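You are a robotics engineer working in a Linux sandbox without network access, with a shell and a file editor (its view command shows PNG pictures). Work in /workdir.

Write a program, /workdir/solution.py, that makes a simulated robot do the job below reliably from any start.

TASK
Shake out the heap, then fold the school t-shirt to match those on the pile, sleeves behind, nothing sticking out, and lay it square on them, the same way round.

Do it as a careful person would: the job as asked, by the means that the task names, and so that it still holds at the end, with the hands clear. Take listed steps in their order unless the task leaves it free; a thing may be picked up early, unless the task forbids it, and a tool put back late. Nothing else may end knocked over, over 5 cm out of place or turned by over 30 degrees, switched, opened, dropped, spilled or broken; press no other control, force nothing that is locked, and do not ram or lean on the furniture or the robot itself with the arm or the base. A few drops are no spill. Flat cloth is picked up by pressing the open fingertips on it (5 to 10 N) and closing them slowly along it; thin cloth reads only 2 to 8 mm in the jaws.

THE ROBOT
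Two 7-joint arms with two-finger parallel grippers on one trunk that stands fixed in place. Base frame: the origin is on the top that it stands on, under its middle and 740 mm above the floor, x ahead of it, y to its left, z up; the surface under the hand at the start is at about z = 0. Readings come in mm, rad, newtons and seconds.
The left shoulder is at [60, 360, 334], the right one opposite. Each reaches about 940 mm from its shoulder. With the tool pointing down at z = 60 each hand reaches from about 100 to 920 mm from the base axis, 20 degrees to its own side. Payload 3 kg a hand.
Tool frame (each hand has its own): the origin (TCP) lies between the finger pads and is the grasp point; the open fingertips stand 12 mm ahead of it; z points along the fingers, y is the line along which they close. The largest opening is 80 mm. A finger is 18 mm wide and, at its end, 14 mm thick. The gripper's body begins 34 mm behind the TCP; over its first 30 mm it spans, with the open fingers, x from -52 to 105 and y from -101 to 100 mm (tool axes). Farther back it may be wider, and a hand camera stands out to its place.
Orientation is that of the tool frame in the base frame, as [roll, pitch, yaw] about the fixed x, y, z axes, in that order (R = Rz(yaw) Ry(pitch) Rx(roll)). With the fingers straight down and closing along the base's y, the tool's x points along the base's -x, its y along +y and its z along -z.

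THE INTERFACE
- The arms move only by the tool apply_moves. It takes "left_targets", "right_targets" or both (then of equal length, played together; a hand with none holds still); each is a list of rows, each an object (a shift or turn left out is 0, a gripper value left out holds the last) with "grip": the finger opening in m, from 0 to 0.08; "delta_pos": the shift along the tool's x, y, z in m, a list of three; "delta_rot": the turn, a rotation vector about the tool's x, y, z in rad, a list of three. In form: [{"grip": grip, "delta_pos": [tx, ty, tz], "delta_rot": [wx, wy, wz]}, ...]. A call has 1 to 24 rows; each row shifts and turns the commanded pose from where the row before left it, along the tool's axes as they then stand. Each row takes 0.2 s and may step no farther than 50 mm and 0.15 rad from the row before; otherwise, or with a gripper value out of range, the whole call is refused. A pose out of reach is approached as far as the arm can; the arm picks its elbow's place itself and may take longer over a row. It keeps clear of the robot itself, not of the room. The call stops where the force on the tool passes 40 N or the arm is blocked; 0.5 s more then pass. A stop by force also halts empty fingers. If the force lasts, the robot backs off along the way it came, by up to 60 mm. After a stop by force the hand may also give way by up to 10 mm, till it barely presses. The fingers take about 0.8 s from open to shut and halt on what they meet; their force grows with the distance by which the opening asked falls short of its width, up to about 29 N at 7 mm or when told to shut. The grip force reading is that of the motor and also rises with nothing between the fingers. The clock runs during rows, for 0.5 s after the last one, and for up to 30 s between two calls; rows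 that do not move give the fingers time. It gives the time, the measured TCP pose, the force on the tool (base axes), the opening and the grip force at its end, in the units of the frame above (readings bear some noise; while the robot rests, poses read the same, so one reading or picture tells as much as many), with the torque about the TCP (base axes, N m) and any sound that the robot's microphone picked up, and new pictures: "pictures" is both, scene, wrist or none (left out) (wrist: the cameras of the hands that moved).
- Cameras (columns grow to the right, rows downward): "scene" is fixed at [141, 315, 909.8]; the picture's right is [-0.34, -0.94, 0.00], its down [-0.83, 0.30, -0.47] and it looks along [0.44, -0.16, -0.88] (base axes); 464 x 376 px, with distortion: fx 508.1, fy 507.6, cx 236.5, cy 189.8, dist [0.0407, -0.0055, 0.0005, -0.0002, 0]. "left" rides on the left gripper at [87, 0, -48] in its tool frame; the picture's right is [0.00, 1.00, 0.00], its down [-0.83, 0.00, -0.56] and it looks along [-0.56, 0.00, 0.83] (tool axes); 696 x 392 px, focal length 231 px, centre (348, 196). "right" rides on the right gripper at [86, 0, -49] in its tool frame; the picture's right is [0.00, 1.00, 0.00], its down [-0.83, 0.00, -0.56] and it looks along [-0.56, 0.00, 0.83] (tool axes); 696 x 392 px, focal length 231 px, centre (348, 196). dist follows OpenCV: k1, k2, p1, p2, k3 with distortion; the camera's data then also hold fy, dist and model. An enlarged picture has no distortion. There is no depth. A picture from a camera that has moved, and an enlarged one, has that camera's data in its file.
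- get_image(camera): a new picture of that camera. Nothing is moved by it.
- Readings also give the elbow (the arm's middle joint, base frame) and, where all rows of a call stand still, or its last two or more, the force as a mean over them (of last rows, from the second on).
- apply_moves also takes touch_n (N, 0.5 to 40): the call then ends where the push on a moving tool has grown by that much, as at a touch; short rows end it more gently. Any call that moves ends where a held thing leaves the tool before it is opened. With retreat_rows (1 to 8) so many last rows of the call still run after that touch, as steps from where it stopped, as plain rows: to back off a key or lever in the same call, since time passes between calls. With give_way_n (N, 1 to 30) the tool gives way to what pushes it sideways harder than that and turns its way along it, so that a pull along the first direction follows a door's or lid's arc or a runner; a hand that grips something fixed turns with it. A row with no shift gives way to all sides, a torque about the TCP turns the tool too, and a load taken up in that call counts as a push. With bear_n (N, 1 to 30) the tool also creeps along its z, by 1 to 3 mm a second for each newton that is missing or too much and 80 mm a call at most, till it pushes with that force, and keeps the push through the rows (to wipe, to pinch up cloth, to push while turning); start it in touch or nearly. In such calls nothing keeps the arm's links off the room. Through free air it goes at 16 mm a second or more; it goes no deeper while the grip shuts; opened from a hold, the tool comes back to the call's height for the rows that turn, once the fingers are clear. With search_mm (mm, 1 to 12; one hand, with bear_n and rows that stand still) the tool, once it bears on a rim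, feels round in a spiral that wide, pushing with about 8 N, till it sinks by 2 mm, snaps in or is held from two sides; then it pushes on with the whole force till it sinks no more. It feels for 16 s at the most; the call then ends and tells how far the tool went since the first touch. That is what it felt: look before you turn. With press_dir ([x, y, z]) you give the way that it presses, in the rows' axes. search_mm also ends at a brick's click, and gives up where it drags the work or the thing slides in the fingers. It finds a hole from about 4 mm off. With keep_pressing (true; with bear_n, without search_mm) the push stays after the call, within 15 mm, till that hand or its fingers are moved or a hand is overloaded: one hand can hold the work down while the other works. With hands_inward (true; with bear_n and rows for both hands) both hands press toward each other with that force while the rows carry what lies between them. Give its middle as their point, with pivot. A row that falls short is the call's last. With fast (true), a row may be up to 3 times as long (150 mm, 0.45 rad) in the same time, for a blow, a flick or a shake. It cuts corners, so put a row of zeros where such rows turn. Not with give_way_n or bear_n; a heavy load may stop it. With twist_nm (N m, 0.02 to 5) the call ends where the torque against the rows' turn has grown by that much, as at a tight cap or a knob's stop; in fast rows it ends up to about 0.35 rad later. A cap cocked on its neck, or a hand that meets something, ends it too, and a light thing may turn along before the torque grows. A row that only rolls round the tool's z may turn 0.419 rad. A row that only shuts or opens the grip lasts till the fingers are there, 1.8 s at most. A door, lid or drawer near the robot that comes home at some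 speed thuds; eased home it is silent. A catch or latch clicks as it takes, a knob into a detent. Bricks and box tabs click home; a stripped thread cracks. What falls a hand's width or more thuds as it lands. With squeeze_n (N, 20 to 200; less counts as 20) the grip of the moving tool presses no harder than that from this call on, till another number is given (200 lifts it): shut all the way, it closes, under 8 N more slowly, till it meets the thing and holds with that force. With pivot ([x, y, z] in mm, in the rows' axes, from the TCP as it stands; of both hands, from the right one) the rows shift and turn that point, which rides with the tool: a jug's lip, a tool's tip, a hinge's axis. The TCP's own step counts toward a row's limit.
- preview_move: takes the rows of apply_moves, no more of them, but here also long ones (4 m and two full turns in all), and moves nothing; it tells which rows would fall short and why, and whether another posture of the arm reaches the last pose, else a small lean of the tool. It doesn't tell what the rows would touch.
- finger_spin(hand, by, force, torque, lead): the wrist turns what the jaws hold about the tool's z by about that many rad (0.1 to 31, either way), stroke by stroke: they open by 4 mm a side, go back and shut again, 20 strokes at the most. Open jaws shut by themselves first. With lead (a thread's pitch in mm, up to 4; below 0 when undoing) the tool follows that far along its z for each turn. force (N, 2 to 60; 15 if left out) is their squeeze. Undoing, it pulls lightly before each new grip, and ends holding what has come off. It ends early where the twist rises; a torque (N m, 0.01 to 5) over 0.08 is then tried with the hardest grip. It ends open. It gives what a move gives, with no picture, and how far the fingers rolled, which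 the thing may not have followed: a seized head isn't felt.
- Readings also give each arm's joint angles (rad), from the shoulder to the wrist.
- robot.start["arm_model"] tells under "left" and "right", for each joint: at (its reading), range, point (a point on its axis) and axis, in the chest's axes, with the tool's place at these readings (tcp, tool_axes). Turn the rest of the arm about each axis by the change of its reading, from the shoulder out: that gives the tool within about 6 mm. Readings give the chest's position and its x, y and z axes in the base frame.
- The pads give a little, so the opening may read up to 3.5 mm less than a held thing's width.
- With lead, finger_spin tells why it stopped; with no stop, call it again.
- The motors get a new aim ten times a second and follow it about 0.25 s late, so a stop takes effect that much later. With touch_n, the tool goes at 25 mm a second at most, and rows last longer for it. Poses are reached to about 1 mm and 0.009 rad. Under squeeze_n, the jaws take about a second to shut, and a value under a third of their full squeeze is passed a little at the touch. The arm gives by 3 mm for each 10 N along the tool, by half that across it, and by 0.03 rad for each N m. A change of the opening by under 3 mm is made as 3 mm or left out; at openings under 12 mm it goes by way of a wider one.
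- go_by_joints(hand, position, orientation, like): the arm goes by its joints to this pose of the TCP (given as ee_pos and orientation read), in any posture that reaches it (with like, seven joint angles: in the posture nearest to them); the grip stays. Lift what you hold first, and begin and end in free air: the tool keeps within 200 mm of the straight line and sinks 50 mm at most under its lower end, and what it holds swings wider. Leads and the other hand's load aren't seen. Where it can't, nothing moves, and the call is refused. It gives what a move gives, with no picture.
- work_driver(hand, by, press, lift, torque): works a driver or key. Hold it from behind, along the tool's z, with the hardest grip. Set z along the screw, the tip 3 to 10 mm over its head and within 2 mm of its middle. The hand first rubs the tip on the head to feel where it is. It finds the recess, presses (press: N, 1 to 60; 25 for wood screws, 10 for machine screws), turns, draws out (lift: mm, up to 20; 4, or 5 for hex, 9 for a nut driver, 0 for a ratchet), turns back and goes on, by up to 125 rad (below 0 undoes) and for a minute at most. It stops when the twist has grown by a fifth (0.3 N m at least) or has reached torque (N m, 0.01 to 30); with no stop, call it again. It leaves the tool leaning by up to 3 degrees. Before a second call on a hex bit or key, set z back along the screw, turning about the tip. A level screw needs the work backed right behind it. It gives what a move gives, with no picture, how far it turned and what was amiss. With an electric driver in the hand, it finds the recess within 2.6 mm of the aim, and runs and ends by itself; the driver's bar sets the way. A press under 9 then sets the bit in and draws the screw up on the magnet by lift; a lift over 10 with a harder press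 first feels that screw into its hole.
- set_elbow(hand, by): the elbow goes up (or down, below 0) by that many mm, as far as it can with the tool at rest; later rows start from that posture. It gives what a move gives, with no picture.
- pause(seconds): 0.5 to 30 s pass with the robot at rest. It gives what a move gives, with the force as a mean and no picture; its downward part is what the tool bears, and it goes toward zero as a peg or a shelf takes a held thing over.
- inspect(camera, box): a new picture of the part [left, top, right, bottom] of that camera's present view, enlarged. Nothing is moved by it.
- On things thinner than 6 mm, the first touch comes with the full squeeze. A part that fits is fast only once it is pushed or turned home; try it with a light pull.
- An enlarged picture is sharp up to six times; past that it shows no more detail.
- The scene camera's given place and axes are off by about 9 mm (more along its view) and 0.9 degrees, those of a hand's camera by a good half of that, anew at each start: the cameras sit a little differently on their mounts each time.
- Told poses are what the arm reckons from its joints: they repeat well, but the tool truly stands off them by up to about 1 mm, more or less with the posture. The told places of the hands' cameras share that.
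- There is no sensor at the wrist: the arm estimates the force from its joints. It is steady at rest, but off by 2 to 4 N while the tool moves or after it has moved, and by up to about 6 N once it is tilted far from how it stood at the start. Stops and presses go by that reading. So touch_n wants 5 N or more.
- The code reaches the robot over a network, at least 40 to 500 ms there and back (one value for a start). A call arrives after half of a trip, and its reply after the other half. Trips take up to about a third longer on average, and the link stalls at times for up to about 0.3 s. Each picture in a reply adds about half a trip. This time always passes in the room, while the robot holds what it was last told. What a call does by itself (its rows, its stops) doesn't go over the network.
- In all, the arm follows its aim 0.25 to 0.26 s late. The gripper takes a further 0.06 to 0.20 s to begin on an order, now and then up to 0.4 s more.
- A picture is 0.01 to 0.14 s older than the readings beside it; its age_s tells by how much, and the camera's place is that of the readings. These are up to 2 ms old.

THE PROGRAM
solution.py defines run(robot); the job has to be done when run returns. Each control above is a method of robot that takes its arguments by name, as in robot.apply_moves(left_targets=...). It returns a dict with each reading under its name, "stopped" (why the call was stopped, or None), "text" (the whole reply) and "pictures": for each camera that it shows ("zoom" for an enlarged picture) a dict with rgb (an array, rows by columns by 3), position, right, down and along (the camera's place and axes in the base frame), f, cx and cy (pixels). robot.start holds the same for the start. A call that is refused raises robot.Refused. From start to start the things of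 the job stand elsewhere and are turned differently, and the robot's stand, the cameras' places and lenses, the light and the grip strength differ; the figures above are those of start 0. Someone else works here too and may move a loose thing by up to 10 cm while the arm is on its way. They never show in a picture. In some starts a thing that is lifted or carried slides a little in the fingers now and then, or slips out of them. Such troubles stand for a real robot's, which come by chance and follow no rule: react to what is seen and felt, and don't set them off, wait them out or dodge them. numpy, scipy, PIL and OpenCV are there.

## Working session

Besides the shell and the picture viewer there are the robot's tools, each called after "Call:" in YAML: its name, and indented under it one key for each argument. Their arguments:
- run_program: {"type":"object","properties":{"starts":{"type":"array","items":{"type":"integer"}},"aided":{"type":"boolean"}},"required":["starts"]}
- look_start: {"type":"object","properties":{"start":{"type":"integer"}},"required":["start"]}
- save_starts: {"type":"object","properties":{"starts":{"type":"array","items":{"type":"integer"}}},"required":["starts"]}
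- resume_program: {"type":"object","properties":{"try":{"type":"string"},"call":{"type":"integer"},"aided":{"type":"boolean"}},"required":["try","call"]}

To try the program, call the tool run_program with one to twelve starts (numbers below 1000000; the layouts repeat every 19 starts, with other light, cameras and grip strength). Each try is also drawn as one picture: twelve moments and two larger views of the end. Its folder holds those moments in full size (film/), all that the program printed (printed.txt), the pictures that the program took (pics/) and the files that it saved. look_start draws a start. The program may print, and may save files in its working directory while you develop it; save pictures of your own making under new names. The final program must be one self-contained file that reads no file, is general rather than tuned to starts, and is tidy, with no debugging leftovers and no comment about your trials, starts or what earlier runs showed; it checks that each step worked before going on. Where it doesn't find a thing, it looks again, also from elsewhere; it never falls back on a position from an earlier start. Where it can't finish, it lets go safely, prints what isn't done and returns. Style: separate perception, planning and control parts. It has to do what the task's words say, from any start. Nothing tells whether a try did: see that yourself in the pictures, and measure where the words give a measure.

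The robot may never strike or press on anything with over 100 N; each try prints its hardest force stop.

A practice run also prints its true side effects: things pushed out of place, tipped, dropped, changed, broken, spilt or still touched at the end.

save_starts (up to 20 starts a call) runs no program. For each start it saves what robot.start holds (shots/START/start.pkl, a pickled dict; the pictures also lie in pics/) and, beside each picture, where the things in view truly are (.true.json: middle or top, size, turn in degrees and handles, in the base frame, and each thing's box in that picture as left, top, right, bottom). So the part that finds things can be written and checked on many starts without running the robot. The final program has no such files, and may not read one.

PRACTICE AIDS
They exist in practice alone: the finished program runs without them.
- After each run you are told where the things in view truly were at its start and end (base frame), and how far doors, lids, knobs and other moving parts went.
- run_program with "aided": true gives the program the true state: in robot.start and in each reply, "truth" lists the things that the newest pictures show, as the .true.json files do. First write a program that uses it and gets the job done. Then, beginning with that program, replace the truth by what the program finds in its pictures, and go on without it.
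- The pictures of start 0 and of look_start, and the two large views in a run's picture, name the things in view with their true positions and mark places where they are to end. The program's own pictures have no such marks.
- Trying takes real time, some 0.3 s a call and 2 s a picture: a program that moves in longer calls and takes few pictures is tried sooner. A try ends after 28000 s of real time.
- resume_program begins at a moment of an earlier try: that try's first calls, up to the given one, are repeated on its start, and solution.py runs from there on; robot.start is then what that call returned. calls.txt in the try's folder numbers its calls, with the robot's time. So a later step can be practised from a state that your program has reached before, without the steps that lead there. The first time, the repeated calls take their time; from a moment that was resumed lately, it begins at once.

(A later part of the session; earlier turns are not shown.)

```bash
cd /workdir; cat src/a_base.py src/b_see.py src/c_read.py
```

```text
"""Shake out a t-shirt, fold it like those on the pile and lay it on them.

Lengths are in mm and angles in rad, in the robot's base frame. The file has
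five parts: geometry, perception, planning, control and the job itself.
"""
import contextlib
import itertools
from dataclasses import dataclass

import cv2
import numpy as np
from scipy import ndimage, optimize, signal
from scipy.spatial.transform import Rotation

HANDS = ("left", "right")


class Trouble(Exception):
    """A step did not work; the job looks again and goes on from what it sees."""


# ------------------------------------------------------------------ geometry

def unit(angle):
    return np.stack([np.cos(angle), np.sin(angle)], -1)


def heading(vector):
    vector = np.asarray(vector)
    return np.arctan2(vector[..., 1], vector[..., 0])


def wrap(angle, about=0.0, period=2 * np.pi):
    return (angle - about + period / 2) % period - period / 2 + about


def norm(vector):
    return np.linalg.norm(vector, axis=-1)


@dataclass
class Frame:
    """A place and a heading on the table; local points are (ahead, left)."""
    origin: np.ndarray
    angle: float

    @property
    def axes(self):
        return unit(self.angle + np.array([0, np.pi / 2]))

    def world(self, points):
        return self.origin + np.asarray(points, float) @ self.axes

    def local(self, points):
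        return (np.asarray(points, float) - self.origin) @ self.axes.T


@dataclass
class Box:
    """A rectangle on the table, centred on its frame."""
    frame: Frame
    size: np.ndarray

    def corners(self):
        return self.frame.world(np.array([[1, 1], [-1, 1], [-1, -1], [1, -1]]) * self.size / 2)

    def distance(self, points):
        """Distance from the outline, below zero inside."""
        over = np.abs(self.frame.local(points)) - self.size / 2
        return norm(np.maximum(over, 0)) + np.minimum(over.max(-1), 0)

    def grown(self, by):
        return Box(self.frame, self.size + 2 * by)

    @staticmethod
    def between(frame, low, high):
        low, high = np.asarray(low, float), np.asarray(high, float)
        return Box(Frame(frame.world((low + high) / 2), frame.angle), high - low)


# ---------------------------------------------------------------- perception

RING_STEP = 2.0     # spacing of the points of an outline
PILE_TOP = 50.0


@dataclass
class Map:
    """A square top view of a level plane; rows run ahead, columns to the left."""
    frame: Frame
    half: float
    step: float = 1.0

    def points(self):
        ticks = np.arange(-self.half, self.half + self.step / 2, self.step)
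        return self.frame.world(np.stack(np.meshgrid(ticks, ticks, indexing="ij"), -1))

    def world(self, cells):
        return self.frame.world(np.asarray(cells) * self.step - self.half)

    def cells(self, points):
        return (self.frame.local(points) + self.half) / self.step

    def read(self, image, points):
        cells = np.moveaxis(self.cells(points), -1, 0)
        return ndimage.map_coordinates(image.astype(np.float32), cells, order=1, mode="nearest")

    def draw(self, picture, z=0.0):
        """The picture laid out on the plane at height z, and where it covers it."""
        column, row, seen = project(picture, self.points(), z)
        rgb = cv2.remap(np.ascontiguousarray(picture["rgb"]), column.astype(np.float32),
                        row.astype(np.float32), cv2.INTER_CUBIC, borderMode=cv2.BORDER_REPLICATE)
        return rgb.astype(np.float32), seen


def project(picture, points, z):
    """Column and row of table points at height z, and whether they are in view."""
    rays = np.concatenate([points, np.full_like(points[..., :1], z)], -1) - picture["position"]
    depth = np.maximum(rays @ picture["along"], 1.0)
    column = picture["cx"] + picture["f"] * (rays @ picture["right"]) / depth
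    row = picture["cy"] + picture["f"] * (rays @ picture["down"]) / depth
    rows, columns = picture["rgb"].shape[:2]
    return column, row, (column > 1) & (column < columns - 2) & (row > 1) & (row < rows - 2)


def corrected(picture, mount):
    """The picture with its camera turned and shifted as it truly sits: a rotation vector and a shift, in its own axes."""
    axes = np.array([picture[name] for name in ("right", "down", "along")], float)
    right, down, along = Rotation.from_rotvec(mount[:3]).as_matrix().T @ axes
    return {**picture, "position": picture["position"] + mount[3:] @ axes, "right": right, "down": down, "along": along}


def fit_mount(sightings):
    """How a camera truly sits, from (picture, point) sightings of one mark on top of the pile."""
    pixels = [project(picture, point, PILE_TOP)[:2] for picture, point in sightings]

    def misfit(values):
        errors = [np.subtract(project(corrected(picture, values[:6]), values[6:8], values[8])[:2], pixel)
                  for (picture, _), pixel in zip(sightings, pixels)]
        return np.r_[np.ravel(errors) / 0.6, values[:3] / 0.01, values[3:6] / 5, (values[8] - PILE_TOP) / 2]

    guess = np.r_[np.zeros(6), sightings[0][1], PILE_TOP]
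    return optimize.least_squares(misfit, guess, x_scale=[0.01] * 3 + [5] * 6, loss="soft_l1", f_scale=2).x[:6]


def log_colour(rgb, blur):
    return np.log(cv2.GaussianBlur(rgb, (0, 0), blur) + 6)


def is_blue(rgb, blur=1.0):
    colour = log_colour(rgb, blur)
    return colour[..., 2] - colour[..., 0] > 0.28


def room_angle(pictures, centre):
    """The heading, up to quarter turns, that most straight lines around a point share."""
    plan = Map(Frame(centre, 0.0), 700, 4)
    weight = np.zeros(180)
    for picture in pictures:
        rgb, seen = plan.draw(picture)
        grey = log_colour(rgb, 1.5).mean(-1)
        slope = np.stack(np.gradient(grey), -1)[ndimage.binary_erosion(seen, iterations=5)]
        bins = np.round(heading(slope) / (np.pi / 2) * 180).astype(int) % 180
        weight += np.bincount(bins, np.minimum(norm(slope), 0.04), 180)
    return wrap(ndimage.gaussian_filter1d(weight, 2, mode="wrap").argmax() * np.pi / 360, 0, np.pi / 2)


def table_region(picture, plan):
    """The smooth, warm-coloured stretch that surrounds the robot's foot, and what is in view."""
    colour = log_colour(picture["rgb"].astype(np.float32), 1.3)
    warmth = colour[..., 0] - colour[..., 2]
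    grey = np.percentile(warmth[warmth > -0.2], 20)
    slope = np.hypot(*np.gradient(colour[..., 0]))
    smooth = ndimage.binary_opening((slope < 0.035) & (warmth > grey + 0.25), np.ones((5, 5)))
    column, row, seen = project(picture, plan.points(), 0.0)
    labels = ndimage.map_coordinates(ndimage.label(smooth)[0], [row, column], order=0) * seen
    near = labels[(norm(plan.points()) < 400) & (labels > 0)]
    return labels == (np.bincount(near).argmax() if len(near) else -1), seen


def find_table(pictures):
    """The table top, as far as the pictures agree on it, or None."""
    plan = Map(Frame(np.zeros(2), 0.0), 1200, 5)
    votes, views = np.sum([table_region(picture, plan) for picture in pictures], 0)
    points = plan.points()[votes >= np.clip(views, 1, 2)]
    if len(points) * plan.step ** 2 < 1e5:
        return None
    frame = Frame(np.zeros(2), room_angle(pictures, points.mean(0)))
    low, high = np.percentile(frame.local(points), [0.1, 99.9], 0)
    return Box.between(frame, low, high).grown(10)


@dataclass
class Patch:
    """One connected piece of blue cloth in a top view."""
    plan: Map
    rgb: np.ndarray
    mask: np.ndarray
    whole: bool

    def __post_init__(self):
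        self.area = self.mask.sum() * self.plan.step ** 2
        self.centre = self.plan.world(np.argwhere(self.mask).mean(0))
        contours = cv2.findContours(self.mask.astype(np.uint8), cv2.RETR_EXTERNAL, cv2.CHAIN_APPROX_NONE)[0]
        ring = self.plan.world(max(contours, key=len)[:, 0, ::-1])
        ring = ndimage.gaussian_filter1d(ring, 1.5, axis=0, mode="wrap")
        if cv2.contourArea(ring.astype(np.float32), True) < 0:
            ring = ring[::-1]
        along = np.r_[0, np.cumsum(norm(np.diff(ring, axis=0)))]
        ticks = np.arange(0, along[-1], RING_STEP)
        self.ring = np.stack([np.interp(ticks, along, c) for c in ring.T], -1)

    def box(self):
        """The smallest rectangle around it, heading along its longer sides."""
        centre, size, degrees = cv2.minAreaRect(self.ring.astype(np.float32))
        angle = np.radians(degrees) + (np.pi / 2 if size[0] < size[1] else 0)
        return Box(Frame(np.array(centre), angle), np.array(sorted(size, reverse=True)))

    def marks(self):
        """The points of the chest print that show: those of the disc, and those of the lettering."""
        colour = log_colour(self.rgb, 0.8 / self.plan.step)
        inner = ndimage.binary_erosion(self.mask, iterations=max(1, int(4 / self.plan.step)))
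        pale = inner & (colour[..., 0] > np.median(colour[..., 0][self.mask]) + 0.6)
        warmth = colour[..., 0] - colour[..., 2]
        disc = ndimage.binary_opening(pale & (warmth > 0.35), iterations=max(1, int(2 / self.plan.step)))
        rim = ndimage.binary_dilation(disc, iterations=max(2, int(7 / self.plan.step)))
        return [self.plan.world(np.argwhere(m)) for m in (disc, pale & ~rim & (warmth > -0.3))]


def find_patches(picture, plan, z, allowed=None):
    """The pieces of blue cloth in a picture, taken to lie at height z, largest first."""
    rgb, seen = plan.draw(picture, z)
    blue = is_blue(rgb, 1.0 / plan.step) & seen
    if allowed is not None:
        blue &= allowed(plan.points())
    labels, count = ndimage.label(ndimage.binary_opening(ndimage.binary_fill_holes(blue), iterations=2))
    unseen = ~ndimage.binary_erosion(seen, iterations=3)
    masks = [labels == k for k in range(1, count + 1)]
    patches = [Patch(plan, rgb, m, not (m & unseen).any()) for m in masks if m.sum() * plan.step ** 2 > 6000]
    return sorted(patches, key=lambda patch: -patch.area)


def printed_box(patch):
    """The rectangle of a folded shirt that lies front up, heading toward its collar, or None."""
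    box = patch.box()
    disc, letters = patch.marks()
    cell = patch.plan.step ** 2
    if len(disc) * cell < 500 or len(letters) * cell < 100 or patch.area < 0.8 * box.size.prod():
        return None
    quarters = round(wrap(heading(disc.mean(0) - np.median(letters, 0)) - box.frame.angle) / (np.pi / 2))
    size = box.size[::-1] if quarters % 2 else box.size
    return Box(Frame(box.frame.origin, wrap(box.frame.angle + quarters * np.pi / 2)), size)


def find_pile(patches):
    """The pile among the patches: a folded shirt with a pale board showing around it."""
    for patch in patches:
        box = printed_box(patch)
        if box is None or not patch.whole or not 150 < box.size.min() < box.size.max() < 310:
            continue
        colour = log_colour(patch.rgb, 0.5)
        warmth = colour[..., 0] - colour[..., 2]
        away = box.distance(patch.plan.points())
        board, beyond = warmth[(away > 2) & (away < 14)], warmth[(away > 45) & (away < 70)]
        if np.percentile(board, 35) < np.median(beyond) - 0.15:
            return box
    return None


def find_tips(patch):
    """Where the outline comes to a point, as indices of the ring."""
    ring, span = patch.ring, int(30 / RING_STEP)
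    turn = wrap(heading(np.roll(ring, -span, 0) - ring) - heading(ring - np.roll(ring, span, 0)))
    peaks = signal.find_peaks(np.tile(turn, 3), height=0.6, distance=span * 0.8)[0] - len(ring)
    return peaks[(peaks >= 0) & (peaks < len(ring))]


def inward(patch, point):
    """The heading from a point of the outline into the cloth."""
    cells = np.argwhere(patch.mask)
    near = cells[norm(cells - patch.plan.cells(point)) * patch.plan.step < 45]
    return heading(patch.plan.world(near.mean(0)) - point)


def farthest_pair(patch):
    ring = patch.ring[::2]
    spans = norm(ring[:, None] - ring)
    return ring[list(np.unravel_index(spans.argmax(), spans.shape))]


def find_sleeves(patch):
    """The sleeve tips of a shirt that lies in a triangle, or None.

    Of the triangle's sides, only the one along the shoulders bulges outward.
    """
    ring = patch.ring
    tips = find_tips(patch)
    if len(tips) < 3 or patch.area < 65000:
        return None
    corners = max(itertools.combinations(tips, 3), key=lambda three: cv2.contourArea(ring[list(three)].astype(np.float32)))
    sides = []
    for first, last in zip(corners, np.roll(corners, -1)):
        stretch = np.roll(ring, -first, 0)[:(last - first) % len(ring)]
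        bulge = -Frame(ring[first], heading(ring[last] - ring[first])).local(stretch)[:, 1].mean()
        sides.append((bulge, norm(ring[last] - ring[first]), ring[[first, last]]))
    bulge, length, ends = max(sides, key=lambda side: side[0])
    return ends if bulge > 25 and length > 370 and min(side[1] for side in sides) > 250 else None


@dataclass
class Shirt:
    """A shirt seen from its hem: the frame lies in the middle of the hem and points away from the collar."""
    patch: Patch
    hem: Frame
    width: float

    def __post_init__(self):
        self.outline = self.hem.local(self.patch.ring)
        self.length = -self.outline[:, 0].min()

    def reach(self, side, back):
        """How far the cloth reaches to one side (+1 is left), at these distances from the hem."""
        near = np.abs(self.outline[:, 0] + np.asarray(back, float)[..., None]) < 4
        return np.where(near, side * self.outline[:, 1], 0).max(-1)

    def corner(self, side):
        """The point of the outline that is nearest to a corner of the hem."""
        return self.outline[norm(self.outline - [0, side * self.width / 2]).argmin()]

    def sleeve(self, side):
        """The outer tip of a sleeve."""
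        upper = self.outline[self.outline[:, 0] < -0.62 * self.length]
        return upper[(upper @ [-0.45, side]).argmax()] if len(upper) else self.corner(side)

    def neck(self):
        """How far to the left of the frame's axis the collar lies."""
        slopes = [self.outline[(self.outline @ [-1, 0.12 * side]).argmax(), 1] for side in (1, -1)]
        return np.mean(slopes) if 90 < slopes[0] - slopes[1] < 150 else 0.0

    def face(self):
        """+1 if the front is up, -1 if it is down, 0 if the view doesn't tell."""
        disc, letters = (len(points) * self.patch.plan.step ** 2 for points in self.patch.marks())
        if letters > 250:
            return 1
        return -1 if disc > 400 or self.length > FLAT_LENGTH else 0

    def is_flat(self):
        sides = all(self.reach(side, self.length - 45) > 100 and side * self.sleeve(side)[1] > self.width / 2 + 12
                    and norm(self.corner(side) - [0, side * self.width / 2]) < 28 for side in (1, -1))
        return sides and self.length > FLAT_LENGTH and abs(self.neck()) < 22


FLAT_LENGTH = 375.0


def fit_hem(patch, frame, width):
    """Fit the hem and the side seams next to it, from a first guess; gives the misfit and the shirt."""
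    depth = ndimage.distance_transform_edt(patch.mask) - ndimage.distance_transform_edt(~patch.mask)
    shape = np.array([(0, y) for y in np.linspace(-0.38, 0.38, 9)]
                     + [(-back, y) for back in np.linspace(40, 190, 6) for y in (-0.5, 0.5)])

    def misfit(values):
        points = Frame(values[:2], values[2]).world(shape * [1, values[3]])
        return patch.plan.read(depth, points) * patch.plan.step

    fit = optimize.least_squares(misfit, [*frame.origin, frame.angle, width], loss="soft_l1", f_scale=3,
                                 x_scale=[1, 1, 0.005, 1], max_nfev=30)
    return np.abs(fit.fun).mean(), Shirt(patch, Frame(fit.x[:2], wrap(fit.x[2])), fit.x[3])


def find_shirt(patch):
    """The shirt, if its hem lies out at full width, else None."""
    fits = []
    for right, left in itertools.permutations(patch.ring[find_tips(patch)], 2):
        frame = Frame((right + left) / 2, heading(left - right) - np.pi / 2)
        if 250 < norm(left - right) < 360 and frame.local(patch.centre)[0] < -110:
            fits.append(fit_hem(patch, frame, norm(left - right)))
    fits = [(misfit, shirt) for misfit, shirt in fits if misfit < 5 and 285 < shirt.width < 345]
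    return min(fits, key=lambda fit: fit[0])[1] if fits else None


def find_strip(patch, hem):
    """The shirt with both sides folded in, seen from the middle of its hem."""
    for _ in range(2):
        strip = Shirt(patch, hem, 0.0)
        backs = np.linspace(35, strip.length - 60, 12)
        left, right = strip.reach(1, backs), strip.reach(-1, backs)
        slope, middle = np.polyfit(-backs, (left - right) / 2, 1)
        end = strip.outline[(strip.outline[:, 0] > -60) & (np.abs(strip.outline[:, 1] - middle) < 60), 0]
        hem = Frame(hem.world([np.median(end) if len(end) else 0.0, middle]), hem.angle + np.arctan(slope))
    return Shirt(patch, hem, np.median(left + right))


@dataclass
class Packet:
    """A folded shirt that lies front up."""
    patch: Patch
    box: Box        # its body, heading toward the collar
    excess: float   # how far anything sticks out of that
    disc: np.ndarray

    def faults(self, size):
        """What keeps it from matching folded shirts of this size."""
        checks = {"length": abs(self.box.size[0] - size[0]) < 19, "width": abs(self.box.size[1] - size[1]) < 20,
                  "something sticks out": self.excess < 13, "print off centre": abs(self.disc[1]) < 18,
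                  "not square": self.patch.area > 0.88 * self.box.size.prod()}
        return [fault for fault, fine in checks.items() if not fine]


def find_packet(patch):
    box = printed_box(patch)
    if box is None or box.size.max() > 300:
        return None
    frame = box.frame
    for _ in range(2):
        ring = frame.local(patch.ring)
        beside = [ring[(np.abs(ring[:, 0]) < 0.36 * box.size[0]) & (side * ring[:, 1] > 0)] for side in (1, -1)]
        slope = np.mean([np.polyfit(*edge.T, 1)[0] for edge in beside])
        frame = Frame(frame.origin, frame.angle + np.arctan(slope))
    ring = frame.local(patch.ring)
    high, low = ([sign * np.percentile(sign * ring[(np.abs(ring[:, 1 - k]) < 0.38 * box.size[1 - k]) & (sign * ring[:, k] > 0), k], 75)
                  for k in (0, 1)] for sign in (1, -1))
    body = Box.between(frame, low, high)
    return Packet(patch, body, body.distance(patch.ring).max(), body.frame.local(patch.marks()[0].mean(0)))
```

```bash
cd /workdir; cat src/d_arm.py src/e_plan.py
```

```text
# ------------------------------------------------------------------ planning
# A hand's pose is [x, y, z, yaw, lean]. At yaw 0 the fingers close along y and the camera
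# is on the near side; a lean above 0 tips the fingers toward the arm's own foot.

TOUCH = 15.0        # height of the tool point with the fingertips on flat cloth
HOVER = 130.0
CRUISE = 170.0      # height from which an empty hand passes over the cloth and the pile
CLEAR = 330.0       # things beside the table may stand this high
OVERHANG = 22.0     # and reach this far over its rim
TRUNK_RADIUS, FOOT_RADIUS = 40.0, 95.0
HAND_BALLS = np.array([[0, 0, -12, 25], [0, 0, -78, 48], [0, 62, -72, 42], [0, -62, -72, 42],
                       [72, 0, -66, 38], [0, 0, -140, 50]], float)
HAND_CORNERS = np.array([[-45, 101, -36], [-45, -101, -36], [45, 101, -36], [45, -101, -36],
                         [105, 25, -34], [105, -25, -34], [-52, 0, -34]], float)
FINGERTIPS = np.array([[9, 33, 12], [-9, 33, 12], [9, -33, 12], [-9, -33, 12]], float)
BOARD_RIM = 28.0    # the board under the pile shows by this much


def pose(point, z, yaw, lean=0.0):
    return np.array([point[0], point[1], z, yaw, lean], float)


def fill_in(keys, parts=3):
    """A list of poses with more poses between its neighbours."""
    keys = np.asarray(keys)
    steps = np.arange(parts)[:, None] / parts
    between = keys[..., :-1, None, :] * (1 - steps) + keys[..., 1:, None, :] * steps
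    return np.concatenate([between.reshape(*keys.shape[:-2], -1, 5), keys[..., -1:, :]], -2)


class Arm:
    """An arm held in the upright plane through its tool point."""

    def __init__(self, start, hand):
        model = start["arm_model"][hand]
        axes, chest = np.array(start["chest axes"]), np.array(start["chest position"])
        point, axis = np.array(model["point"]) @ axes + chest, np.array(model["axis"]) @ axes
        upper, fore = point[3] - point[1], point[4] - point[3]
        to_tool = np.array(model["tcp"]) @ axes + chest - point[4]
        self.shoulder = point[0]
        self.upper, self.fore = norm(upper), norm(fore)
        self.cranks = np.arccos([abs(upper @ axis[2]) / self.upper, abs(fore @ axis[4]) / self.fore])
        self.length = abs(to_tool @ axis[6])
        self.offset = np.sqrt(to_tool @ to_tool - self.length ** 2)
        self.sense = np.sign(axis[0, 2])
        self.low, self.high = np.array(model["range"]).T

    def azimuth(self, points):
        return heading(np.asarray(points)[..., :2] - self.shoulder[:2])

    def radius(self, points):
        return norm(np.asarray(points)[..., :2] - self.shoulder[:2])

    def at(self, azimuth, radius, z, lean=0.0):
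        return pose(self.shoulder[:2] + radius * unit(azimuth), z, azimuth, lean)

    def wrist(self, radius, z, lean):
        """How far the wrist stands out from the shoulder, and above it."""
        return (radius + self.length * np.sin(lean) - self.offset * np.cos(lean),
                z - self.shoulder[2] + self.length * np.cos(lean) + self.offset * np.sin(lean))

    def eased(self, poses):
        """The poses, leaned just as much more as the arm needs to reach them with ease."""
        poses = np.array(poses, float)
        extra = np.arange(70) // 2 * 0.03 * (-1) ** np.arange(70)
        z = poses[..., 2:3]
        out, up = self.wrist(self.radius(poses)[..., None], z, poses[..., 4:5] + extra)
        span = np.hypot(out, up)
        easy = (span > np.interp(z, [25, 100], [216, 232])) & (span < 695) & (out > 150)
        poses[..., 4] += extra[easy.argmax(-1)]
        return poses

    def rotation(self, poses):
        yaw, lean = poses[..., 3].ravel(), poses[..., 4].ravel()
        tangent = np.c_[unit(self.azimuth(poses).ravel() + np.pi / 2), np.zeros_like(lean)]
        upright = Rotation.from_rotvec(np.outer(yaw, [0, 0, 1])).as_matrix() * [-1, 1, -1]
        return (Rotation.from_rotvec(tangent * lean[:, None]).as_matrix() @ upright).reshape(*poses.shape[:-1], 3, 3)

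    def joints(self, poses):
        azimuth, lean = self.azimuth(poses), poses[..., 4]
        out, up = self.wrist(self.radius(poses), poses[..., 2], lean)
        span, a, b = np.hypot(out, up), self.upper, self.fore
        at_shoulder = np.arccos(np.clip((a * a + span ** 2 - b * b) / (2 * a * span), -1, 1))
        at_elbow = np.arccos(np.clip((a * a + b * b - span ** 2) / (2 * a * b), -1, 1))
        lift = np.arctan2(out, up) - at_shoulder - self.cranks[0]
        bend = self.cranks.sum() + np.pi - at_elbow
        roll = wrap(self.sense * (azimuth - poses[..., 3]), (self.low[6] + self.high[6]) / 2)
        zero = np.zeros_like(lift)
        return np.stack([self.sense * azimuth, lift, zero, bend, zero, np.pi - lift - bend + lean, roll], -1)

    def reach_slack(self, poses):
        """How far the poses are from the limits of the arm, roughly in mm."""
        joints = self.joints(poses)
        span = np.hypot(*self.wrist(self.radius(poses), poses[..., 2], poses[..., 4]))
        turning = np.minimum(joints - self.low, self.high - joints)[..., [0, 1, 5, 6]].min(-1)
        return np.minimum(np.minimum(3 * (span - 210), 3 * (705 - span)), 150 * (turning - 0.08))

    def on_hand(self, poses, points):
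        return poses[..., None, :3] + np.einsum("...ij,kj->...ki", self.rotation(poses), points)

    def balls(self, poses):
        """Balls that cover the hand (first) and the arm: centres and radii."""
        radial = unit(self.azimuth(poses))

        def in_plane(out, up):
            return self.shoulder + np.concatenate([out[..., None] * radial, up[..., None]], -1)

        slope = self.joints(poses)[..., 1] + self.cranks[0]
        elbow = in_plane(self.upper * np.sin(slope), self.upper * np.cos(slope))
        wrist = in_plane(*self.wrist(self.radius(poses), poses[..., 2], poses[..., 4]))
        flange = poses[..., :3] - self.length * self.rotation(poses)[..., 2]
        links = [flange, wrist, (3 * wrist + elbow) / 4, (wrist + elbow) / 2, (wrist + 3 * elbow) / 4,
                 elbow, (2 * elbow + self.shoulder) / 3, (elbow + 2 * self.shoulder) / 3]
        centres = np.concatenate([self.on_hand(poses, HAND_BALLS[:, :3]), np.stack(links, -2)], -2)
        return centres, np.r_[HAND_BALLS[:, 3], 48, 66, 68, 68, 70, 80, 72, 72]


@dataclass
class Room:
    """What the arms and the cloth have to keep clear of."""
    arms: dict
    table: Box = None
    pile: Box = None

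    def feet(self):
        return [arm.shoulder[:2] for arm in self.arms.values()]

    def free(self, points):
        """How far points of the table are from its rim and from all that stands on it."""
        gaps = [-self.table.distance(points) - 15, self.pile.distance(points) - BOARD_RIM, norm(points) - TRUNK_RADIUS]
        return np.min(gaps + [norm(points - foot) - FOOT_RADIUS for foot in self.feet()], 0)

    def slack(self, hand, poses):
        """How much room one arm has to spare in these poses, the other arm aside."""
        arm = self.arms[hand]
        centres, radii = arm.balls(poses)
        gaps = [arm.reach_slack(poses), (norm(centres[..., :2]) - radii).min(-1) - TRUNK_RADIUS]
        for other in self.arms.values():
            count = len(HAND_BALLS) if other is arm else len(radii)
            away = centres[..., :count, :] - other.shoulder
            away[..., 2] = np.maximum(away[..., 2], 0)
            gaps.append((norm(away) - radii[:count]).min(-1) - FOOT_RADIUS)
        corners = arm.on_hand(poses, HAND_CORNERS)
        gaps.append(2 * (corners[..., 2].min(-1) - 20))
        if self.table is not None:
            rim = np.maximum(-self.table.distance(centres[..., :2]) - OVERHANG, centres[..., 2] - CLEAR) - radii
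            gaps.append(rim.min(-1))
        if self.pile is not None:
            gaps.append(np.maximum(self.pile.distance(corners[..., :2]), corners[..., 2] - PILE_TOP).min(-1) + 2)
            tips = arm.on_hand(poses, FINGERTIPS)
            gaps.append(np.maximum(self.pile.distance(tips[..., :2]) - BOARD_RIM, tips[..., 2] + 20 - PILE_TOP).min(-1))
        return np.min(gaps, 0)

    def gap(self, left, right):
        """The room between the two arms in these poses."""
        (a, radii), (b, _) = self.arms["left"].balls(left), self.arms["right"].balls(right)
        radii = radii + np.where(np.arange(len(radii)) > len(HAND_BALLS) + 1, 22, 4)
        return (norm(a[..., :, None, :] - b[..., None, :, :]) - radii[:, None] - radii).min((-1, -2))

    def path_slack(self, hand, paths):
        """The least slack along each path, given by its key poses; also the paths filled in."""
        arm = self.arms[hand]
        dense = arm.eased(fill_in(paths))
        slack = self.slack(hand, dense).min(-1)
        jumps = np.abs(np.diff(arm.joints(dense)[..., [0, 6]], axis=-2)).max((-1, -2)) > np.pi
        tipped = ((np.abs(dense[..., 4]) > 0.04) & (dense[..., 2] < TOUCH + 1)).any(-1)
        return np.where(jumps | tipped, np.minimum(slack, -50), slack), dense

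    def parked(self, hand):
        arm = self.arms[hand]
        return arm.at(0.7 * np.sign(arm.shoulder[1]), 380, 420)

    def choose(self, options, enough=25.0):
        """From each working hand's (cost, key poses) options, the best that can be done together.

        Gives (merit, {hand: key poses}), or None. A hand without options stays parked.
        """
        count = len(next(iter(options.values()))[0][1])
        short = {}
        for hand in HANDS:
            costs, paths = map(np.array, zip(*options.get(hand, [(0.0, [self.parked(hand)] * count)])))
            slack, dense = self.path_slack(hand, paths)
            best = [k for k in np.argsort(costs - np.minimum(slack, enough))[:40] if slack[k] > 0][:7]
            if not best:
                return None
            short[hand] = costs[best], slack[best], dense[best], paths[best]
        (cost_l, slack_l, dense_l, _), (cost_r, slack_r, dense_r, _) = short["left"], short["right"]
        slack = np.minimum(self.gap(dense_l[:, None], dense_r[None]).min(-1), np.minimum.outer(slack_l, slack_r))
        merit = np.where(slack > 0, np.minimum(slack, enough) - np.add.outer(cost_l, cost_r), -np.inf)
        if not np.isfinite(merit.max()):
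            return None
        picks = dict(zip(HANDS, np.unravel_index(merit.argmax(), merit.shape)))
        return merit.max(), {hand: short[hand][3][picks[hand]] for hand in options}

    def swing(self, hand, start, goal, height, count=7):
        """Key poses of an empty hand: up to a height, round its own foot, and down to the goal."""
        arm = self.arms[hand]
        ends = np.array([start, goal])
        if norm(start[:2] - goal[:2]) > 20:
            ends[:, 2] = np.maximum(ends[:, 2], height)
        polar = np.c_[arm.azimuth(ends), arm.radius(ends), ends[:, 2], ends[:, 4], arm.joints(ends)[:, 6]]
        steps = np.linspace(polar[0], polar[1], count)
        keys = np.array([arm.at(*step[:4]) for step in steps])
        keys[:, 3] -= arm.sense * steps[:, 4]
        lowered = [np.linspace(key, np.r_[key[:2], end[2], key[3:]], 3)[1:] for key, end in ((keys[0], start), (keys[-1], goal))]
        return np.concatenate([lowered[0][::-1], keys, lowered[1]])

    def routes(self, start, goal, spare):
        """Ways for both empty hands from start to goal, with their slack, the simplest first."""
        park = {hand: self.parked(hand) for hand in HANDS}
        stops = [[]]
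        for one, other in (HANDS, HANDS[::-1]):
            stops.append([{one: goal[one], other: start[other]}])
        for one, other in (HANDS, HANDS[::-1]):
            stops.append([{one: start[one], other: park[other]}, {one: goal[one], other: park[other]}])
        for first, last in itertools.product(HANDS, HANDS):
            stops.append([{**start, first: park[first]}, park, {**goal, last: park[last]}])
        for between, height in itertools.product(stops, (CRUISE, CLEAR + 40)):
            stations = [start, *between, goal]
            paths = {hand: np.concatenate([self.swing(hand, a[hand], b[hand], height) for a, b in zip(stations, stations[1:])])
                     for hand in HANDS}
            eased = {hand: self.arms[hand].eased(paths[hand]) for hand in HANDS}
            slacks = np.array([self.gap(eased["left"], eased["right"])] + [self.slack(h, eased[h]) for h in HANDS])
            yield (slacks.min(1) - np.minimum(slacks[:, [0, -1]].min(1) - 4, [spare, 8, 8])).min(), paths

    def route(self, start, goal, wary):
        tried = []
        for slack, paths in self.routes(start, goal, 80 if wary else 25):
            if slack > 0:
                return paths
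            tried.append((slack, paths))
        slack, paths = max(tried, key=lambda pair: pair[0])
        if slack < -25:
            raise Trouble("no clear way for the arms")
        return paths


# An action gives each working hand its key poses: over the cloth, down on it, shut on it,
# the way that it carries the cloth, and last its pose after letting go.

HANG_ONE = 570.0                        # height at which the shirt hangs free from one point
DROP_SPREAD, DROP_HEM = 385.0, 425.0    # how far it hangs down between two points, and from its hem
SWEET_SPOT = np.array([400.0, 0.0])     # where both hands work most easily
SIDES = (1, -1)                         # left and right


@dataclass
class Grip:
    """Where the fingers are to meet, and the heading in which the outer one scoops."""
    point: np.ndarray
    inward: float
    leeway: float = 0.8
    opening: float = 40.0
    height: float = TOUCH

    def starts(self):
        """The ways to take it, as (cost, first three key poses)."""
        for offset, flip in itertools.product(self.leeway * np.array([0, -0.5, 0.5, -1, 1]), (0, np.pi)):
            closing = self.inward + offset
            yaw, open_at = closing - np.pi / 2 + flip, self.point - unit(closing) * self.opening / 2
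            yield 14 * abs(offset), [pose(open_at, HOVER, yaw), pose(open_at, self.height, yaw), pose(self.point, self.height, yaw)]


def opening_for(keys):
    return 2 * norm(keys[2, :2] - keys[1, :2])


def edge_grip(point, direction, depth=26.0, **more):
    return Grip(point + depth * unit(direction), direction, **more)


def side_grip(frame, point, side, **more):
    """A grip straight in from the left or right edge of cloth that lies along a frame."""
    return edge_grip(frame.world(point), frame.angle - side * np.pi / 2, **more)


def risen(key):
    return key + [0, 0, HOVER - 20, 0, 0]


def best_plan(plans):
    return max(filter(None, plans), key=lambda plan: plan[0], default=None)


def places(room, footprint, angles, pinches=(), count=60):
    """Frames in which a footprint lies free and given (hand, point)s are in easy reach, best first."""
    ticks = np.arange(-300, 301, 15)
    shifts = np.stack(np.meshgrid(ticks, ticks), -1).reshape(-1, 2)
    found = []
    for cost, angle in angles:
        turned = Frame(np.zeros(2), angle)
        origins = SWEET_SPOT + shifts - turned.world(np.mean(footprint, 0))
        spare = room.free(origins[:, None] + turned.world(footprint)).min(-1)
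        for hand, point in pinches:
            points = origins + turned.world(point)
            spare = np.min([spare, room.arms[hand].radius(points) - 275, room.free(points) - 45,
                            -room.table.distance(points) - 75], 0)
        merit = np.minimum(spare, 25) - cost - 0.03 * norm(shifts)
        found += [(merit[k], Frame(origins[k], angle)) for k in np.argsort(-merit)[:150]]
    frames = []
    for _, frame in sorted(found, key=lambda pair: -pair[0]):
        if all(norm(frame.origin - f.origin) + 200 * abs(frame.angle - f.angle) > 22 for f in frames):
            frames.append(frame)
            yield frame
            if len(frames) == count:
                return


def around(angle, most=0.6):
    return [(25 * abs(offset), angle + offset) for offset in np.arange(-most, most + 0.01, 0.15)]


def plan_trail(room, grip, toward):
    """Lift the shirt by one point, so that it hangs out, and trail it down toward the left (+1) or right."""
    footprint = [(x, y) for x in (0, -130, -260, -390, -500) for y in (-85, 85)]
    plans = []
    for hand in HANDS:
        if not 275 < room.arms[hand].radius(grip.point) < 780:
            continue
        pinches = list(zip(HANDS[::toward], [(0, 0), (-470, 0)]))
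        for frame in places(room, footprint, around(toward * np.pi / 2), pinches, count=8):
            start, end = frame.world([-HANG_ONE + 20, 0]), frame.origin
            options = []
            for cost, keys in grip.starts():
                lifted = pose((2 * grip.point + SWEET_SPOT) / 3, 300, keys[0][3])
                for yaw in wrap(frame.angle + np.arange(4) * np.pi / 2, keys[0][3]):
                    way = [lifted, pose((start + SWEET_SPOT) / 2, HANG_ONE, yaw), pose(start, HANG_ONE - 20, yaw), pose(end, 28, yaw)]
                    options.append((cost + 2 * abs(yaw - keys[0][3]), keys + way + [risen(way[-1])]))
            plans.append(room.choose({hand: options}))
            if plans[-1]:
                break
    return best_plan(plans)


def lay_keys(frame, across, yaw, drop):
    """One hand's way from where the shirt hangs free to where it is laid; the lower end is dragged a little."""
    keys = [pose(frame.world([x, across]), z, yaw) for x, z in ((-drop - 40, drop + 35), (-drop + 60, drop - 45), (0, 24))]
    return keys + [risen(keys[-1])]


def plan_hang(room, grips, frame, width, drop):
    """Lift the shirt by two points, the first ending on the frame's left, and lay it in that frame."""
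    span, middle = grips[0].point - grips[1].point, (grips[0].point + grips[1].point) / 2
    hang = frame.world([-0.7 * drop, 0])
    plans = []
    for hands in (HANDS, HANDS[::-1]):
        natural = -np.pi / 2 + np.pi * (hands != HANDS)
        first, last = wrap(heading(span) + natural), wrap(frame.angle + np.pi / 2 + natural)
        if max(abs(first), abs(last)) > 2.1:
            continue
        turn, options = last - first, {}
        for hand, grip, side in zip(hands, grips, SIDES):
            options[hand] = []
            for cost, keys in grip.starts():
                carried = keys[0][3] + turn
                for extra in [0.0] + [wrap(frame.angle + flip - carried) for flip in (0, np.pi)]:
                    way = [pose(middle + (hang - middle) * t + side * unit(heading(span) + turn * t) * norm(span) / 2,
                                z, keys[0][3] + (turn + extra) * t)
                           for t, z in ((0, 110), (0.3, 270), (0.65, 400), (1, drop + 60))]
                    way += lay_keys(frame, side * width / 2, carried + extra, drop)
                    options[hand].append((cost + 3 * abs(extra), keys + way))
        plan = room.choose(options)
        plans.append(plan and (plan[0] - 4 * abs(turn), plan[1]))
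    return best_plan(plans)


def plan_spread(room, grips):
    """Hang the shirt from two points and lay it out away from the robot; gives the action and its frame."""
    footprint = [(20, 230), (20, -230), (-160, 170), (-160, -170), (-310, 165), (-310, -165), (-340, 0)]
    pinches = [("left", (-290, 140)), ("right", (-290, -140)), ("left", (0, 225)), ("right", (0, -225))]
    width = max(norm(grips[0].point - grips[1].point), 440)
    for frame in places(room, footprint, around(0.0), pinches, count=10):
        plan = best_plan(plan_hang(room, pair, frame, width, DROP_SPREAD) for pair in (grips, grips[::-1]))
        if plan:
            return plan[1], frame
    return None


def plan_lay(room, holding, frame, width, drop):
    """The way down for a shirt that hangs from both hands, as near to the frame as they can."""
    across = frame.local([holding[hand][:2] for hand in HANDS])[:, 1]
    sides = np.sign(across - across.mean())
    for back, narrower in sorted(itertools.product((0, 15, 30, 60, 100), (0, 30, 80, 150)), key=sum):
        nearer = Frame(frame.world([-back, 0]), frame.angle)
        plan = room.choose({hand: [(0.0, [holding[hand]] + lay_keys(nearer, side * (width - narrower) / 2, holding[hand][3], drop))]
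                            for hand, side in zip(HANDS, sides)})
        if plan:
            return plan[1]
    raise Trouble("no room to lay the shirt down")


def plan_look(room, point, height, hands):
    """A pose from which one hand's camera looks down on a point; the first of the hands that is near enough."""
    for hand in sorted(hands, key=lambda hand: max(room.arms[hand].radius(point), 640)):
        arm = room.arms[hand]
        key = arm.at(arm.azimuth(point), np.clip(arm.radius(point) + 40, 300, 700), height, 0.45)
        if room.choose({hand: [(0.0, [key, key])]}):
            return hand, key
    raise Trouble("no pose to look from")


def plan_sightings(room, hand, point):
    """Poses from which a hand's camera sees a point from different sides and heights."""
    arm = room.arms[hand]
    keys = [arm.at(arm.azimuth(point) + aside, arm.radius(point) + out, z, lean) + [0, 0, 0, turn, 0]
            for aside, out, z, turn, lean in ((0.0, 90, 250, 0.0, 0.5), (0.45, 110, 390, -1.5, 0.0), (0.0, 60, 440, 0.0, 0.45),
                                              (-0.45, 110, 400, 1.4, 0.0), (0.0, 170, 420, 2.4, -0.2))]
    return [key for key in keys if room.choose({hand: [(0.0, [key, key])]})]
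```

```bash
cd /workdir; cat src/f_fold.py src/g_control.py
```

```text
# The shirt is folded face down, hem away from the robot: first each side onto the back,
# then the collar end onto the hem, which turns the front up.

HEM_GRIP = 14.0         # how far from the hem the shirt is taken to be laid flat
FLAT_OUTLINE = [(x, side * y) for side in SIDES for x, y in
                ((0, 160), (-130, 160), (-250, 185), (-320, 195), (-380, 150), (-430, 60))]
TRAIL_LENGTH = 170.0    # a towed packet turns about a point this far behind the grip


def hem_grips(shirt):
    """Grips on the side seams right by the hem, the left one first."""
    corners = [shirt.corner(side) for side in SIDES]
    backs = [HEM_GRIP - min(corner[0], 0) for corner in corners]
    return [side_grip(shirt.hem, (-back, side * max(shirt.reach(side, back + 6), abs(corner[1]))), side, depth=24, leeway=0.6)
            for side, corner, back in zip(SIDES, corners, backs)]


def arc(key, end, rise, roundness=1.0):
    """Key poses that carry an edge over a fold and set it down at the end point."""
    t = np.linspace(0, 1, 9)[1:, None]
    share = roundness * (1 - np.cos(np.pi * t)) / 2 + (1 - roundness) * t
    keys = key + np.r_[end - key[:3], 0, 0] * share + np.sin(np.pi * t) * [0, 0, rise, 0, 0]
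    return [*keys, risen(keys[-1])]


def plan_side_fold(room, hem, side, corner, sleeve, line):
    """Fold one side onto the back, by a point near the hem and by the sleeve.

    The line gives the fold's distance from the shirt's axis at these two points.
    """
    grips = [[(0.0, side_grip(hem, corner, side, depth=24, leeway=0.3, opening=36))], []]
    for depth in np.arange(26, max(abs(sleeve[1]) - 170, 27), 18):
        grips[1].append((0.2 * (depth - 26), side_grip(hem, sleeve, side, depth=depth, leeway=np.pi / 2, opening=36)))
    ways = [[], []]
    for choices, fold, way in zip(grips, line, ways):
        for extra, grip in choices:
            back, out = hem.local(grip.point)
            end = np.r_[hem.world([back, 2 * side * fold - out]), 25]
            rise = 0.42 * norm(end[:2] - grip.point)
            way += [(cost / 2 + extra, keys + arc(keys[2], end, rise)) for cost, keys in grip.starts()]
    return best_plan(room.choose(dict(zip(hands, ways)), 15) for hands in (HANDS, HANDS[::-1]))


def plan_half_fold(room, hem, length, wanted):
    """Turn the collar end of the strip over onto the hem end, so that the packet has the wanted length."""
    take, plans = 46.0, []
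    travel = 2 * (wanted - take) + 12
    for drag in (0, 20, 40, 65, 90):
        ways = []
        for side in SIDES:
            grip = Grip(hem.world([take - length, side * 78]), hem.angle, leeway=0.2, opening=44, height=TOUCH + 3)
            start = hem.world([take - length - drag, side * 78])
            end = np.r_[start + travel * unit(hem.angle), 34]
            ways.append([(cost + drag / 10, keys + [pose(start, 30, keys[2][3])] + arc(pose(start, 30, keys[2][3]), end, 0.42 * travel, 0.6))
                         for cost, keys in grip.starts()])
        plans += [room.choose(dict(zip(hands, ways))) for hands in (HANDS, HANDS[::-1])]
    return best_plan(plans)


def folding_place(room):
    """The frame for the hem of the flat shirt that leaves the hands most room for all three folds."""
    pinches = [("left", (0, 135)), ("right", (0, -135)), ("left", (-378, 78)), ("right", (-378, -78))]
    rated = []
    for hem in places(room, FLAT_OUTLINE, around(0.0, 0.3), pinches, count=24):
        grips = [side_grip(hem, (-HEM_GRIP, side * 156), side, depth=24, leeway=0.6) for side in SIDES]
        plans = [plan_side_fold(room, hem, side, (-20, side * 156), (-310, side * 230), (90, 90)) for side in SIDES]
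        plans += [plan_half_fold(room, hem, 425, 220), plan_hang(room, grips, Frame(hem.world([-HEM_GRIP, 0]), hem.angle), 264, DROP_HEM)]
        if all(plans):
            rated.append((min(plan[0] for plan in plans) + 0.1 * sum(plan[0] for plan in plans) - 10 * abs(hem.angle), hem))
    if not rated:
        raise Trouble("no room on the table to fold the shirt")
    return best_plan(rated)[1]


def plan_flat(room, shirt, place):
    """Lay the shirt out by its hem: face down at the folding place, or else turned so that it can be next."""
    grips = hem_grips(shirt)[::-1 if shirt.face() > 0 else 1]
    width = norm(grips[0].point - grips[1].point)
    orders = [grips] if shirt.face() else [grips, grips[::-1]]
    for back, shift in ((0, 0), (10, 0), (10, 20), (10, -20), (25, 0)):
        frame = Frame(place.world([-HEM_GRIP - back, shift]), place.angle)
        plan = best_plan(plan_hang(room, pair, frame, width, DROP_HEM) for pair in orders)
        if plan:
            return plan[1], frame
    target = Frame(place.world([-HEM_GRIP, 0]), place.angle)
    angles = [(10 * abs(offset), place.angle + side * (np.pi / 2 + offset)) for side in SIDES for offset in (-0.3, -0.15, 0)]
    for frame in places(room, FLAT_OUTLINE, angles, [(hand, (0, side * 135)) for hand in HANDS for side in SIDES], count=30):
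        for order in SIDES:
            laid = [side_grip(frame, (0, side * 156), side, depth=24, leeway=0.6) for side in SIDES][::order]
            plan = plan_hang(room, grips[::order], frame, width, DROP_HEM)
            if plan and plan_hang(room, laid, target, width, DROP_HEM):
                return plan[1], frame
    return None


def tow_path(start, goal, hold, handles):
    """The way of the grip, and the packet's heading along it, from one frame of the packet to another.

    The packet trails like a cart, so the way follows from a smooth curve for its pivot.
    """
    trail = heading([-8, 0] - hold)
    ends = [frame.world(hold + TRAIL_LENGTH * unit(trail)) for frame in (start, goal)]
    pulls = [-norm(ends[1] - ends[0]) * h * unit(frame.angle + trail) for frame, h in zip((start, goal), handles)]
    control = np.array([ends[0], ends[0] + pulls[0], ends[1] - pulls[1], ends[1]])
    t = np.linspace(0, 1, 25)[:, None]
    pivot = np.hstack([(1 - t) ** 3, 3 * t * (1 - t) ** 2, 3 * t * t * (1 - t), t ** 3]) @ control
    behind = np.unwrap(heading(-np.hstack([(1 - t) ** 2, 2 * t * (1 - t), t * t]) @ np.diff(control, axis=0)))
    way = pivot - TRAIL_LENGTH * unit(behind)
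    steering = np.abs(wrap(heading(-np.diff(way, axis=0)) - behind[1:]))
    return way, behind - behind[0] + start.angle, (steering * np.linspace(0.75, 1, len(steering))).max()


def plan_tow(room, packet):
    """Take the packet by a side edge near its fold, and draw it over the table and up onto the pile."""
    side = np.sign(packet.frame.local(room.pile.frame.origin)[1])
    edge = np.array([50 - packet.size[0] / 2, side * packet.size[1] / 2])
    grip = side_grip(packet.frame, edge, side, depth=30, leeway=0.2, opening=56, height=TOUCH + 8)
    hold = packet.frame.local(grip.point)
    ways = [tow_path(packet.frame, room.pile.frame, hold + [0, side * 2], handles)
            for handles in itertools.product((0.15, 0.22, 0.33, 0.45), (0.33, 0.45, 0.6))]
    options = []
    for way, angles, steering in sorted(ways, key=lambda way: way[2])[:4]:
        to_go = np.r_[np.cumsum(norm(np.diff(way, axis=0))[::-1])[::-1], 0]
        heights = np.minimum(np.interp(room.pile.distance(way), [20, 115], [PILE_TOP + 75, 34]),
                             np.interp(to_go, [0, 70], [PILE_TOP + 27, PILE_TOP + 75]))
        for cost, keys in grip.starts():
            towed = [pose(point, z, keys[2][3] + angle - angles[0]) for point, z, angle in zip(way, heights, angles)]
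            options.append((cost + 40 * steering, keys + towed + [risen(towed[-1])]))
    return best_plan(room.choose({hand: options}) for hand in HANDS)


# ------------------------------------------------------------------- control

class Hands:
    """Moves the two hands and checks what comes of it."""

    def __init__(self, robot, room):
        self.robot, self.room, self.reading = robot, room, robot.start
        self.shut = set()
        self.mounts = dict.fromkeys(HANDS, np.zeros(6))

    def send(self, control, **arguments):
        try:
            self.reading = getattr(self.robot, control)(**arguments)
        except self.robot.Refused as refusal:
            raise Trouble(f"refused: {refusal}") from refusal
        return self.reading

    def placed(self, hand):
        turn = Rotation.from_euler("xyz", self.reading[hand + "_orientation"]).as_matrix()
        return np.array(self.reading[hand + "_ee_pos"], float), turn

    def pose(self, hand):
        position, turn = self.placed(hand)
        azimuth = self.room.arms[hand].azimuth(position)
        lean = np.arctan2(-turn[:2, 2] @ unit(azimuth), -turn[2, 2])
        upright = Rotation.from_rotvec(-lean * np.r_[unit(azimuth + np.pi / 2), 0]).as_matrix() @ turn
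        return np.r_[position, heading(-upright[:, 0]), lean]

    def poses(self):
        return {hand: self.pose(hand) for hand in HANDS}

    def width(self, hand):
        return self.reading[hand + "_grip_width"]

    def rows(self, paths, step, turn_step):
        """Rows that take the hands through their key poses together."""
        keys = {}
        for hand, path in paths.items():
            here = self.pose(hand)
            here[3:] = wrap(here[3], path[0][3]), path[0][4]
            keys[hand] = np.array([here, *path])
        gaps = np.max([np.maximum(norm(np.diff(k[:, :3], axis=0)) / step, np.abs(np.diff(k[:, 3:], axis=0)).max(-1) / turn_step)
                       for k in keys.values()], 0)
        elapsed = np.r_[0, np.cumsum(np.maximum(gaps, 1e-6))]
        ticks = np.linspace(0, elapsed[-1], int(np.ceil(elapsed[-1])) + 1)[1:]
        moves = {}
        for hand, k in keys.items():
            arm = self.room.arms[hand]
            dense = arm.eased(np.stack([np.interp(ticks, elapsed, column) for column in k.T], -1))
            position, turn = self.placed(hand)
            turns = np.concatenate([[turn], arm.rotation(dense)])
            moves[hand] = (turns, np.diff([position, *dense[:, :3]], axis=0),
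                           Rotation.from_matrix(turns[:-1].transpose(0, 2, 1) @ turns[1:]).as_rotvec())
        parts = np.ceil(np.max([norm(move[2]) for move in moves.values()], 0) / 0.145 + 1e-9).astype(int)
        return {hand: [{"delta_pos": list(shift @ start @ Rotation.from_rotvec(spin * k / n).as_matrix() / n / 1000),
                        "delta_rot": list(spin / n)}
                       for start, shift, spin, n in zip(*move, parts) for k in range(n)]
                for hand, move in moves.items()}

    def follow(self, paths, step=45.0, opening=None):
        """Go through the key poses, and check that the hands arrive."""
        rows = self.rows(paths, step, 0.13)
        for hand, width in (opening or {}).items():
            rows[hand][0]["grip"] = width / 1000
        for first in range(0, len(next(iter(rows.values()))), 24):
            reply = self.send("apply_moves", **{hand + "_targets": r[first:first + 24] for hand, r in rows.items()})
            if reply["stopped"] or "out of reach" in reply["text"]:
                break
        if any(norm(self.placed(hand)[0] - path[-1][:3]) > 12 for hand, path in paths.items()):
            raise Trouble(reply["stopped"] or "a hand fell short of its way")

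    def straighten(self):
        """Bring an empty arm whose elbow has wandered back into its upright plane."""
        for hand, arm in self.room.arms.items():
            off = np.abs(self.reading[hand + "_joint angles"] - arm.joints(self.pose(hand)))
            if off[2] > 0.9 or off[4] > 1.2:
                with contextlib.suppress(Trouble):
                    if self.pose(hand)[2] < CRUISE:
                        self.follow({hand: [np.r_[self.pose(hand)[:2], CRUISE + 10, self.pose(hand)[3:]]]})
                    here = arm.eased(self.pose(hand))
                    self.send("go_by_joints", hand=hand, position=list(here[:3]), like=list(arm.joints(here)),
                              orientation=list(Rotation.from_matrix(arm.rotation(here)).as_euler("xyz")))

    def travel(self, goal, opening=None):
        """Take the empty hands to their poses; a hand without one is parked."""
        goal = {hand: goal.get(hand, self.room.parked(hand)) for hand in HANDS}
        for last_try in (False, True):
            self.straighten()
            try:
                return self.follow(self.room.route(self.poses(), goal, wary=last_try), opening=opening)
            except Trouble:
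                if last_try:
                    raise

    def scoop(self, action, press):
        """Press the open fingertips on the cloth and draw the outer one in to the inner one."""
        self.follow({hand: [keys[1] + [0, 0, 25, 0, 0], keys[1] + [0, 0, 6, 0, 0]] for hand, keys in action.items()})
        rows = {}
        for hand, keys in action.items():
            shift, opening = (keys[2, :3] - keys[1, :3]) @ self.placed(hand)[1] / 4000, opening_for(keys) / 1000
            closing = [{"grip": opening * share, "delta_pos": list(shift)} for share in (0.75, 0.5, 0.25, 0)]
            rows[hand + "_targets"] = [{"grip": opening}] * 3 + closing + [{"grip": 0.0, "delta_pos": [1e-5, 0, 0]}] * 2
        self.shut |= set(action)
        self.send("apply_moves", bear_n=press, **rows)

    def pinch(self, action, press=6.5):
        """Take hold of the cloth; a hand that comes up empty tries once more, a little farther in."""
        self.travel({hand: keys[0] for hand, keys in action.items()}, {hand: opening_for(keys) for hand, keys in action.items()})
        self.scoop(action, press)
        again = {hand: keys + 0.4 * (keys[2] - keys[1]) for hand, keys in action.items() if not self.holds(hand)}
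        if again:
            self.let_go(again, max(map(opening_for, again.values())))
            self.scoop(again, 9.0)
        self.check_hold(action)

    def holds(self, hand):
        return 0.8 < self.width(hand) < 25

    def check_hold(self, hands):
        if not all(map(self.holds, hands)):
            raise Trouble("no cloth between the fingers")

    def carry(self, paths, step=45.0):
        self.follow(paths, step)
        self.check_hold(paths)

    def shake(self, hands, stroke, times=2):
        """Flick the held shirt to and fro along a vector."""
        rows = {}
        for hand in hands:
            local = np.asarray(stroke) @ self.placed(hand)[1] / 1000
            rows[hand + "_targets"] = [{"delta_pos": list(local * way)} for way in (1, -1) * times + (0, 0)]
        self.send("apply_moves", fast=True, **rows)
        self.check_hold(hands)

    def stretch(self, most):
        """Draw the hands apart till the cloth is taut between them; gives their distance."""
        span = self.placed("left")[0] - self.placed("right")[0]
        count = int(np.clip(np.ceil((most - norm(span)) / 40), 1, 24))
        step = span / norm(span) * max(most - norm(span), 2) / 2000 / count
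        self.send("apply_moves", touch_n=5, **{
            hand + "_targets": [{"delta_pos": list(side * step @ self.placed(hand)[1])}] * count
            for hand, side in zip(HANDS, (1, -1))})
        self.check_hold(HANDS)
        return norm(self.placed("left")[0] - self.placed("right")[0])

    def let_go(self, hands, opening=36.0):
        """Open the fingers and lift them clear."""
        self.send("apply_moves", **{hand + "_targets": [{"grip": opening / 1000}] for hand in hands})
        self.shut -= set(hands)
        poses = {hand: self.pose(hand) for hand in hands}
        low = {hand: [here + [0, 0, 25, 0, 0], np.r_[here[:2], max(HOVER, here[2] + 50), here[3:]]]
               for hand, here in poses.items() if here[2] < HOVER - 5}
        if low:
            self.follow(low, 30)

    def set_down(self):
        """After a mishap, lower whatever is still held and let go of it."""
        poses = {hand: self.pose(hand) for hand in self.shut}
        if any(map(self.holds, poses)):
            floors = {hand: 45 + PILE_TOP * (self.room.pile.distance(here[:2]) < 110) for hand, here in poses.items()}
            with contextlib.suppress(Trouble):
                self.follow({hand: [np.r_[here[:2], min(here[2], floors[hand]), here[3:]]] for hand, here in poses.items()})
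        self.let_go(HANDS, 50)

    def picture(self, hand):
        return corrected(self.robot.get_image(camera=hand)["pictures"][hand], self.mounts[hand])

    def close_up(self, hand, picture, points, z, margin=25.0):
        """An enlarged picture of the part of a view that holds these points."""
        corners = np.concatenate([points + margin * unit(k * np.pi / 2) for k in range(4)])
        column, row, _ = project(picture, corners, z)
        rows, columns = picture["rgb"].shape[:2]
        box = np.clip([column.min(), row.min(), column.max(), row.max()], 0, [columns, rows] * 2)
        return corrected(self.robot.inspect(camera=hand, box=[int(v) for v in box])["pictures"]["zoom"], self.mounts[hand])
```

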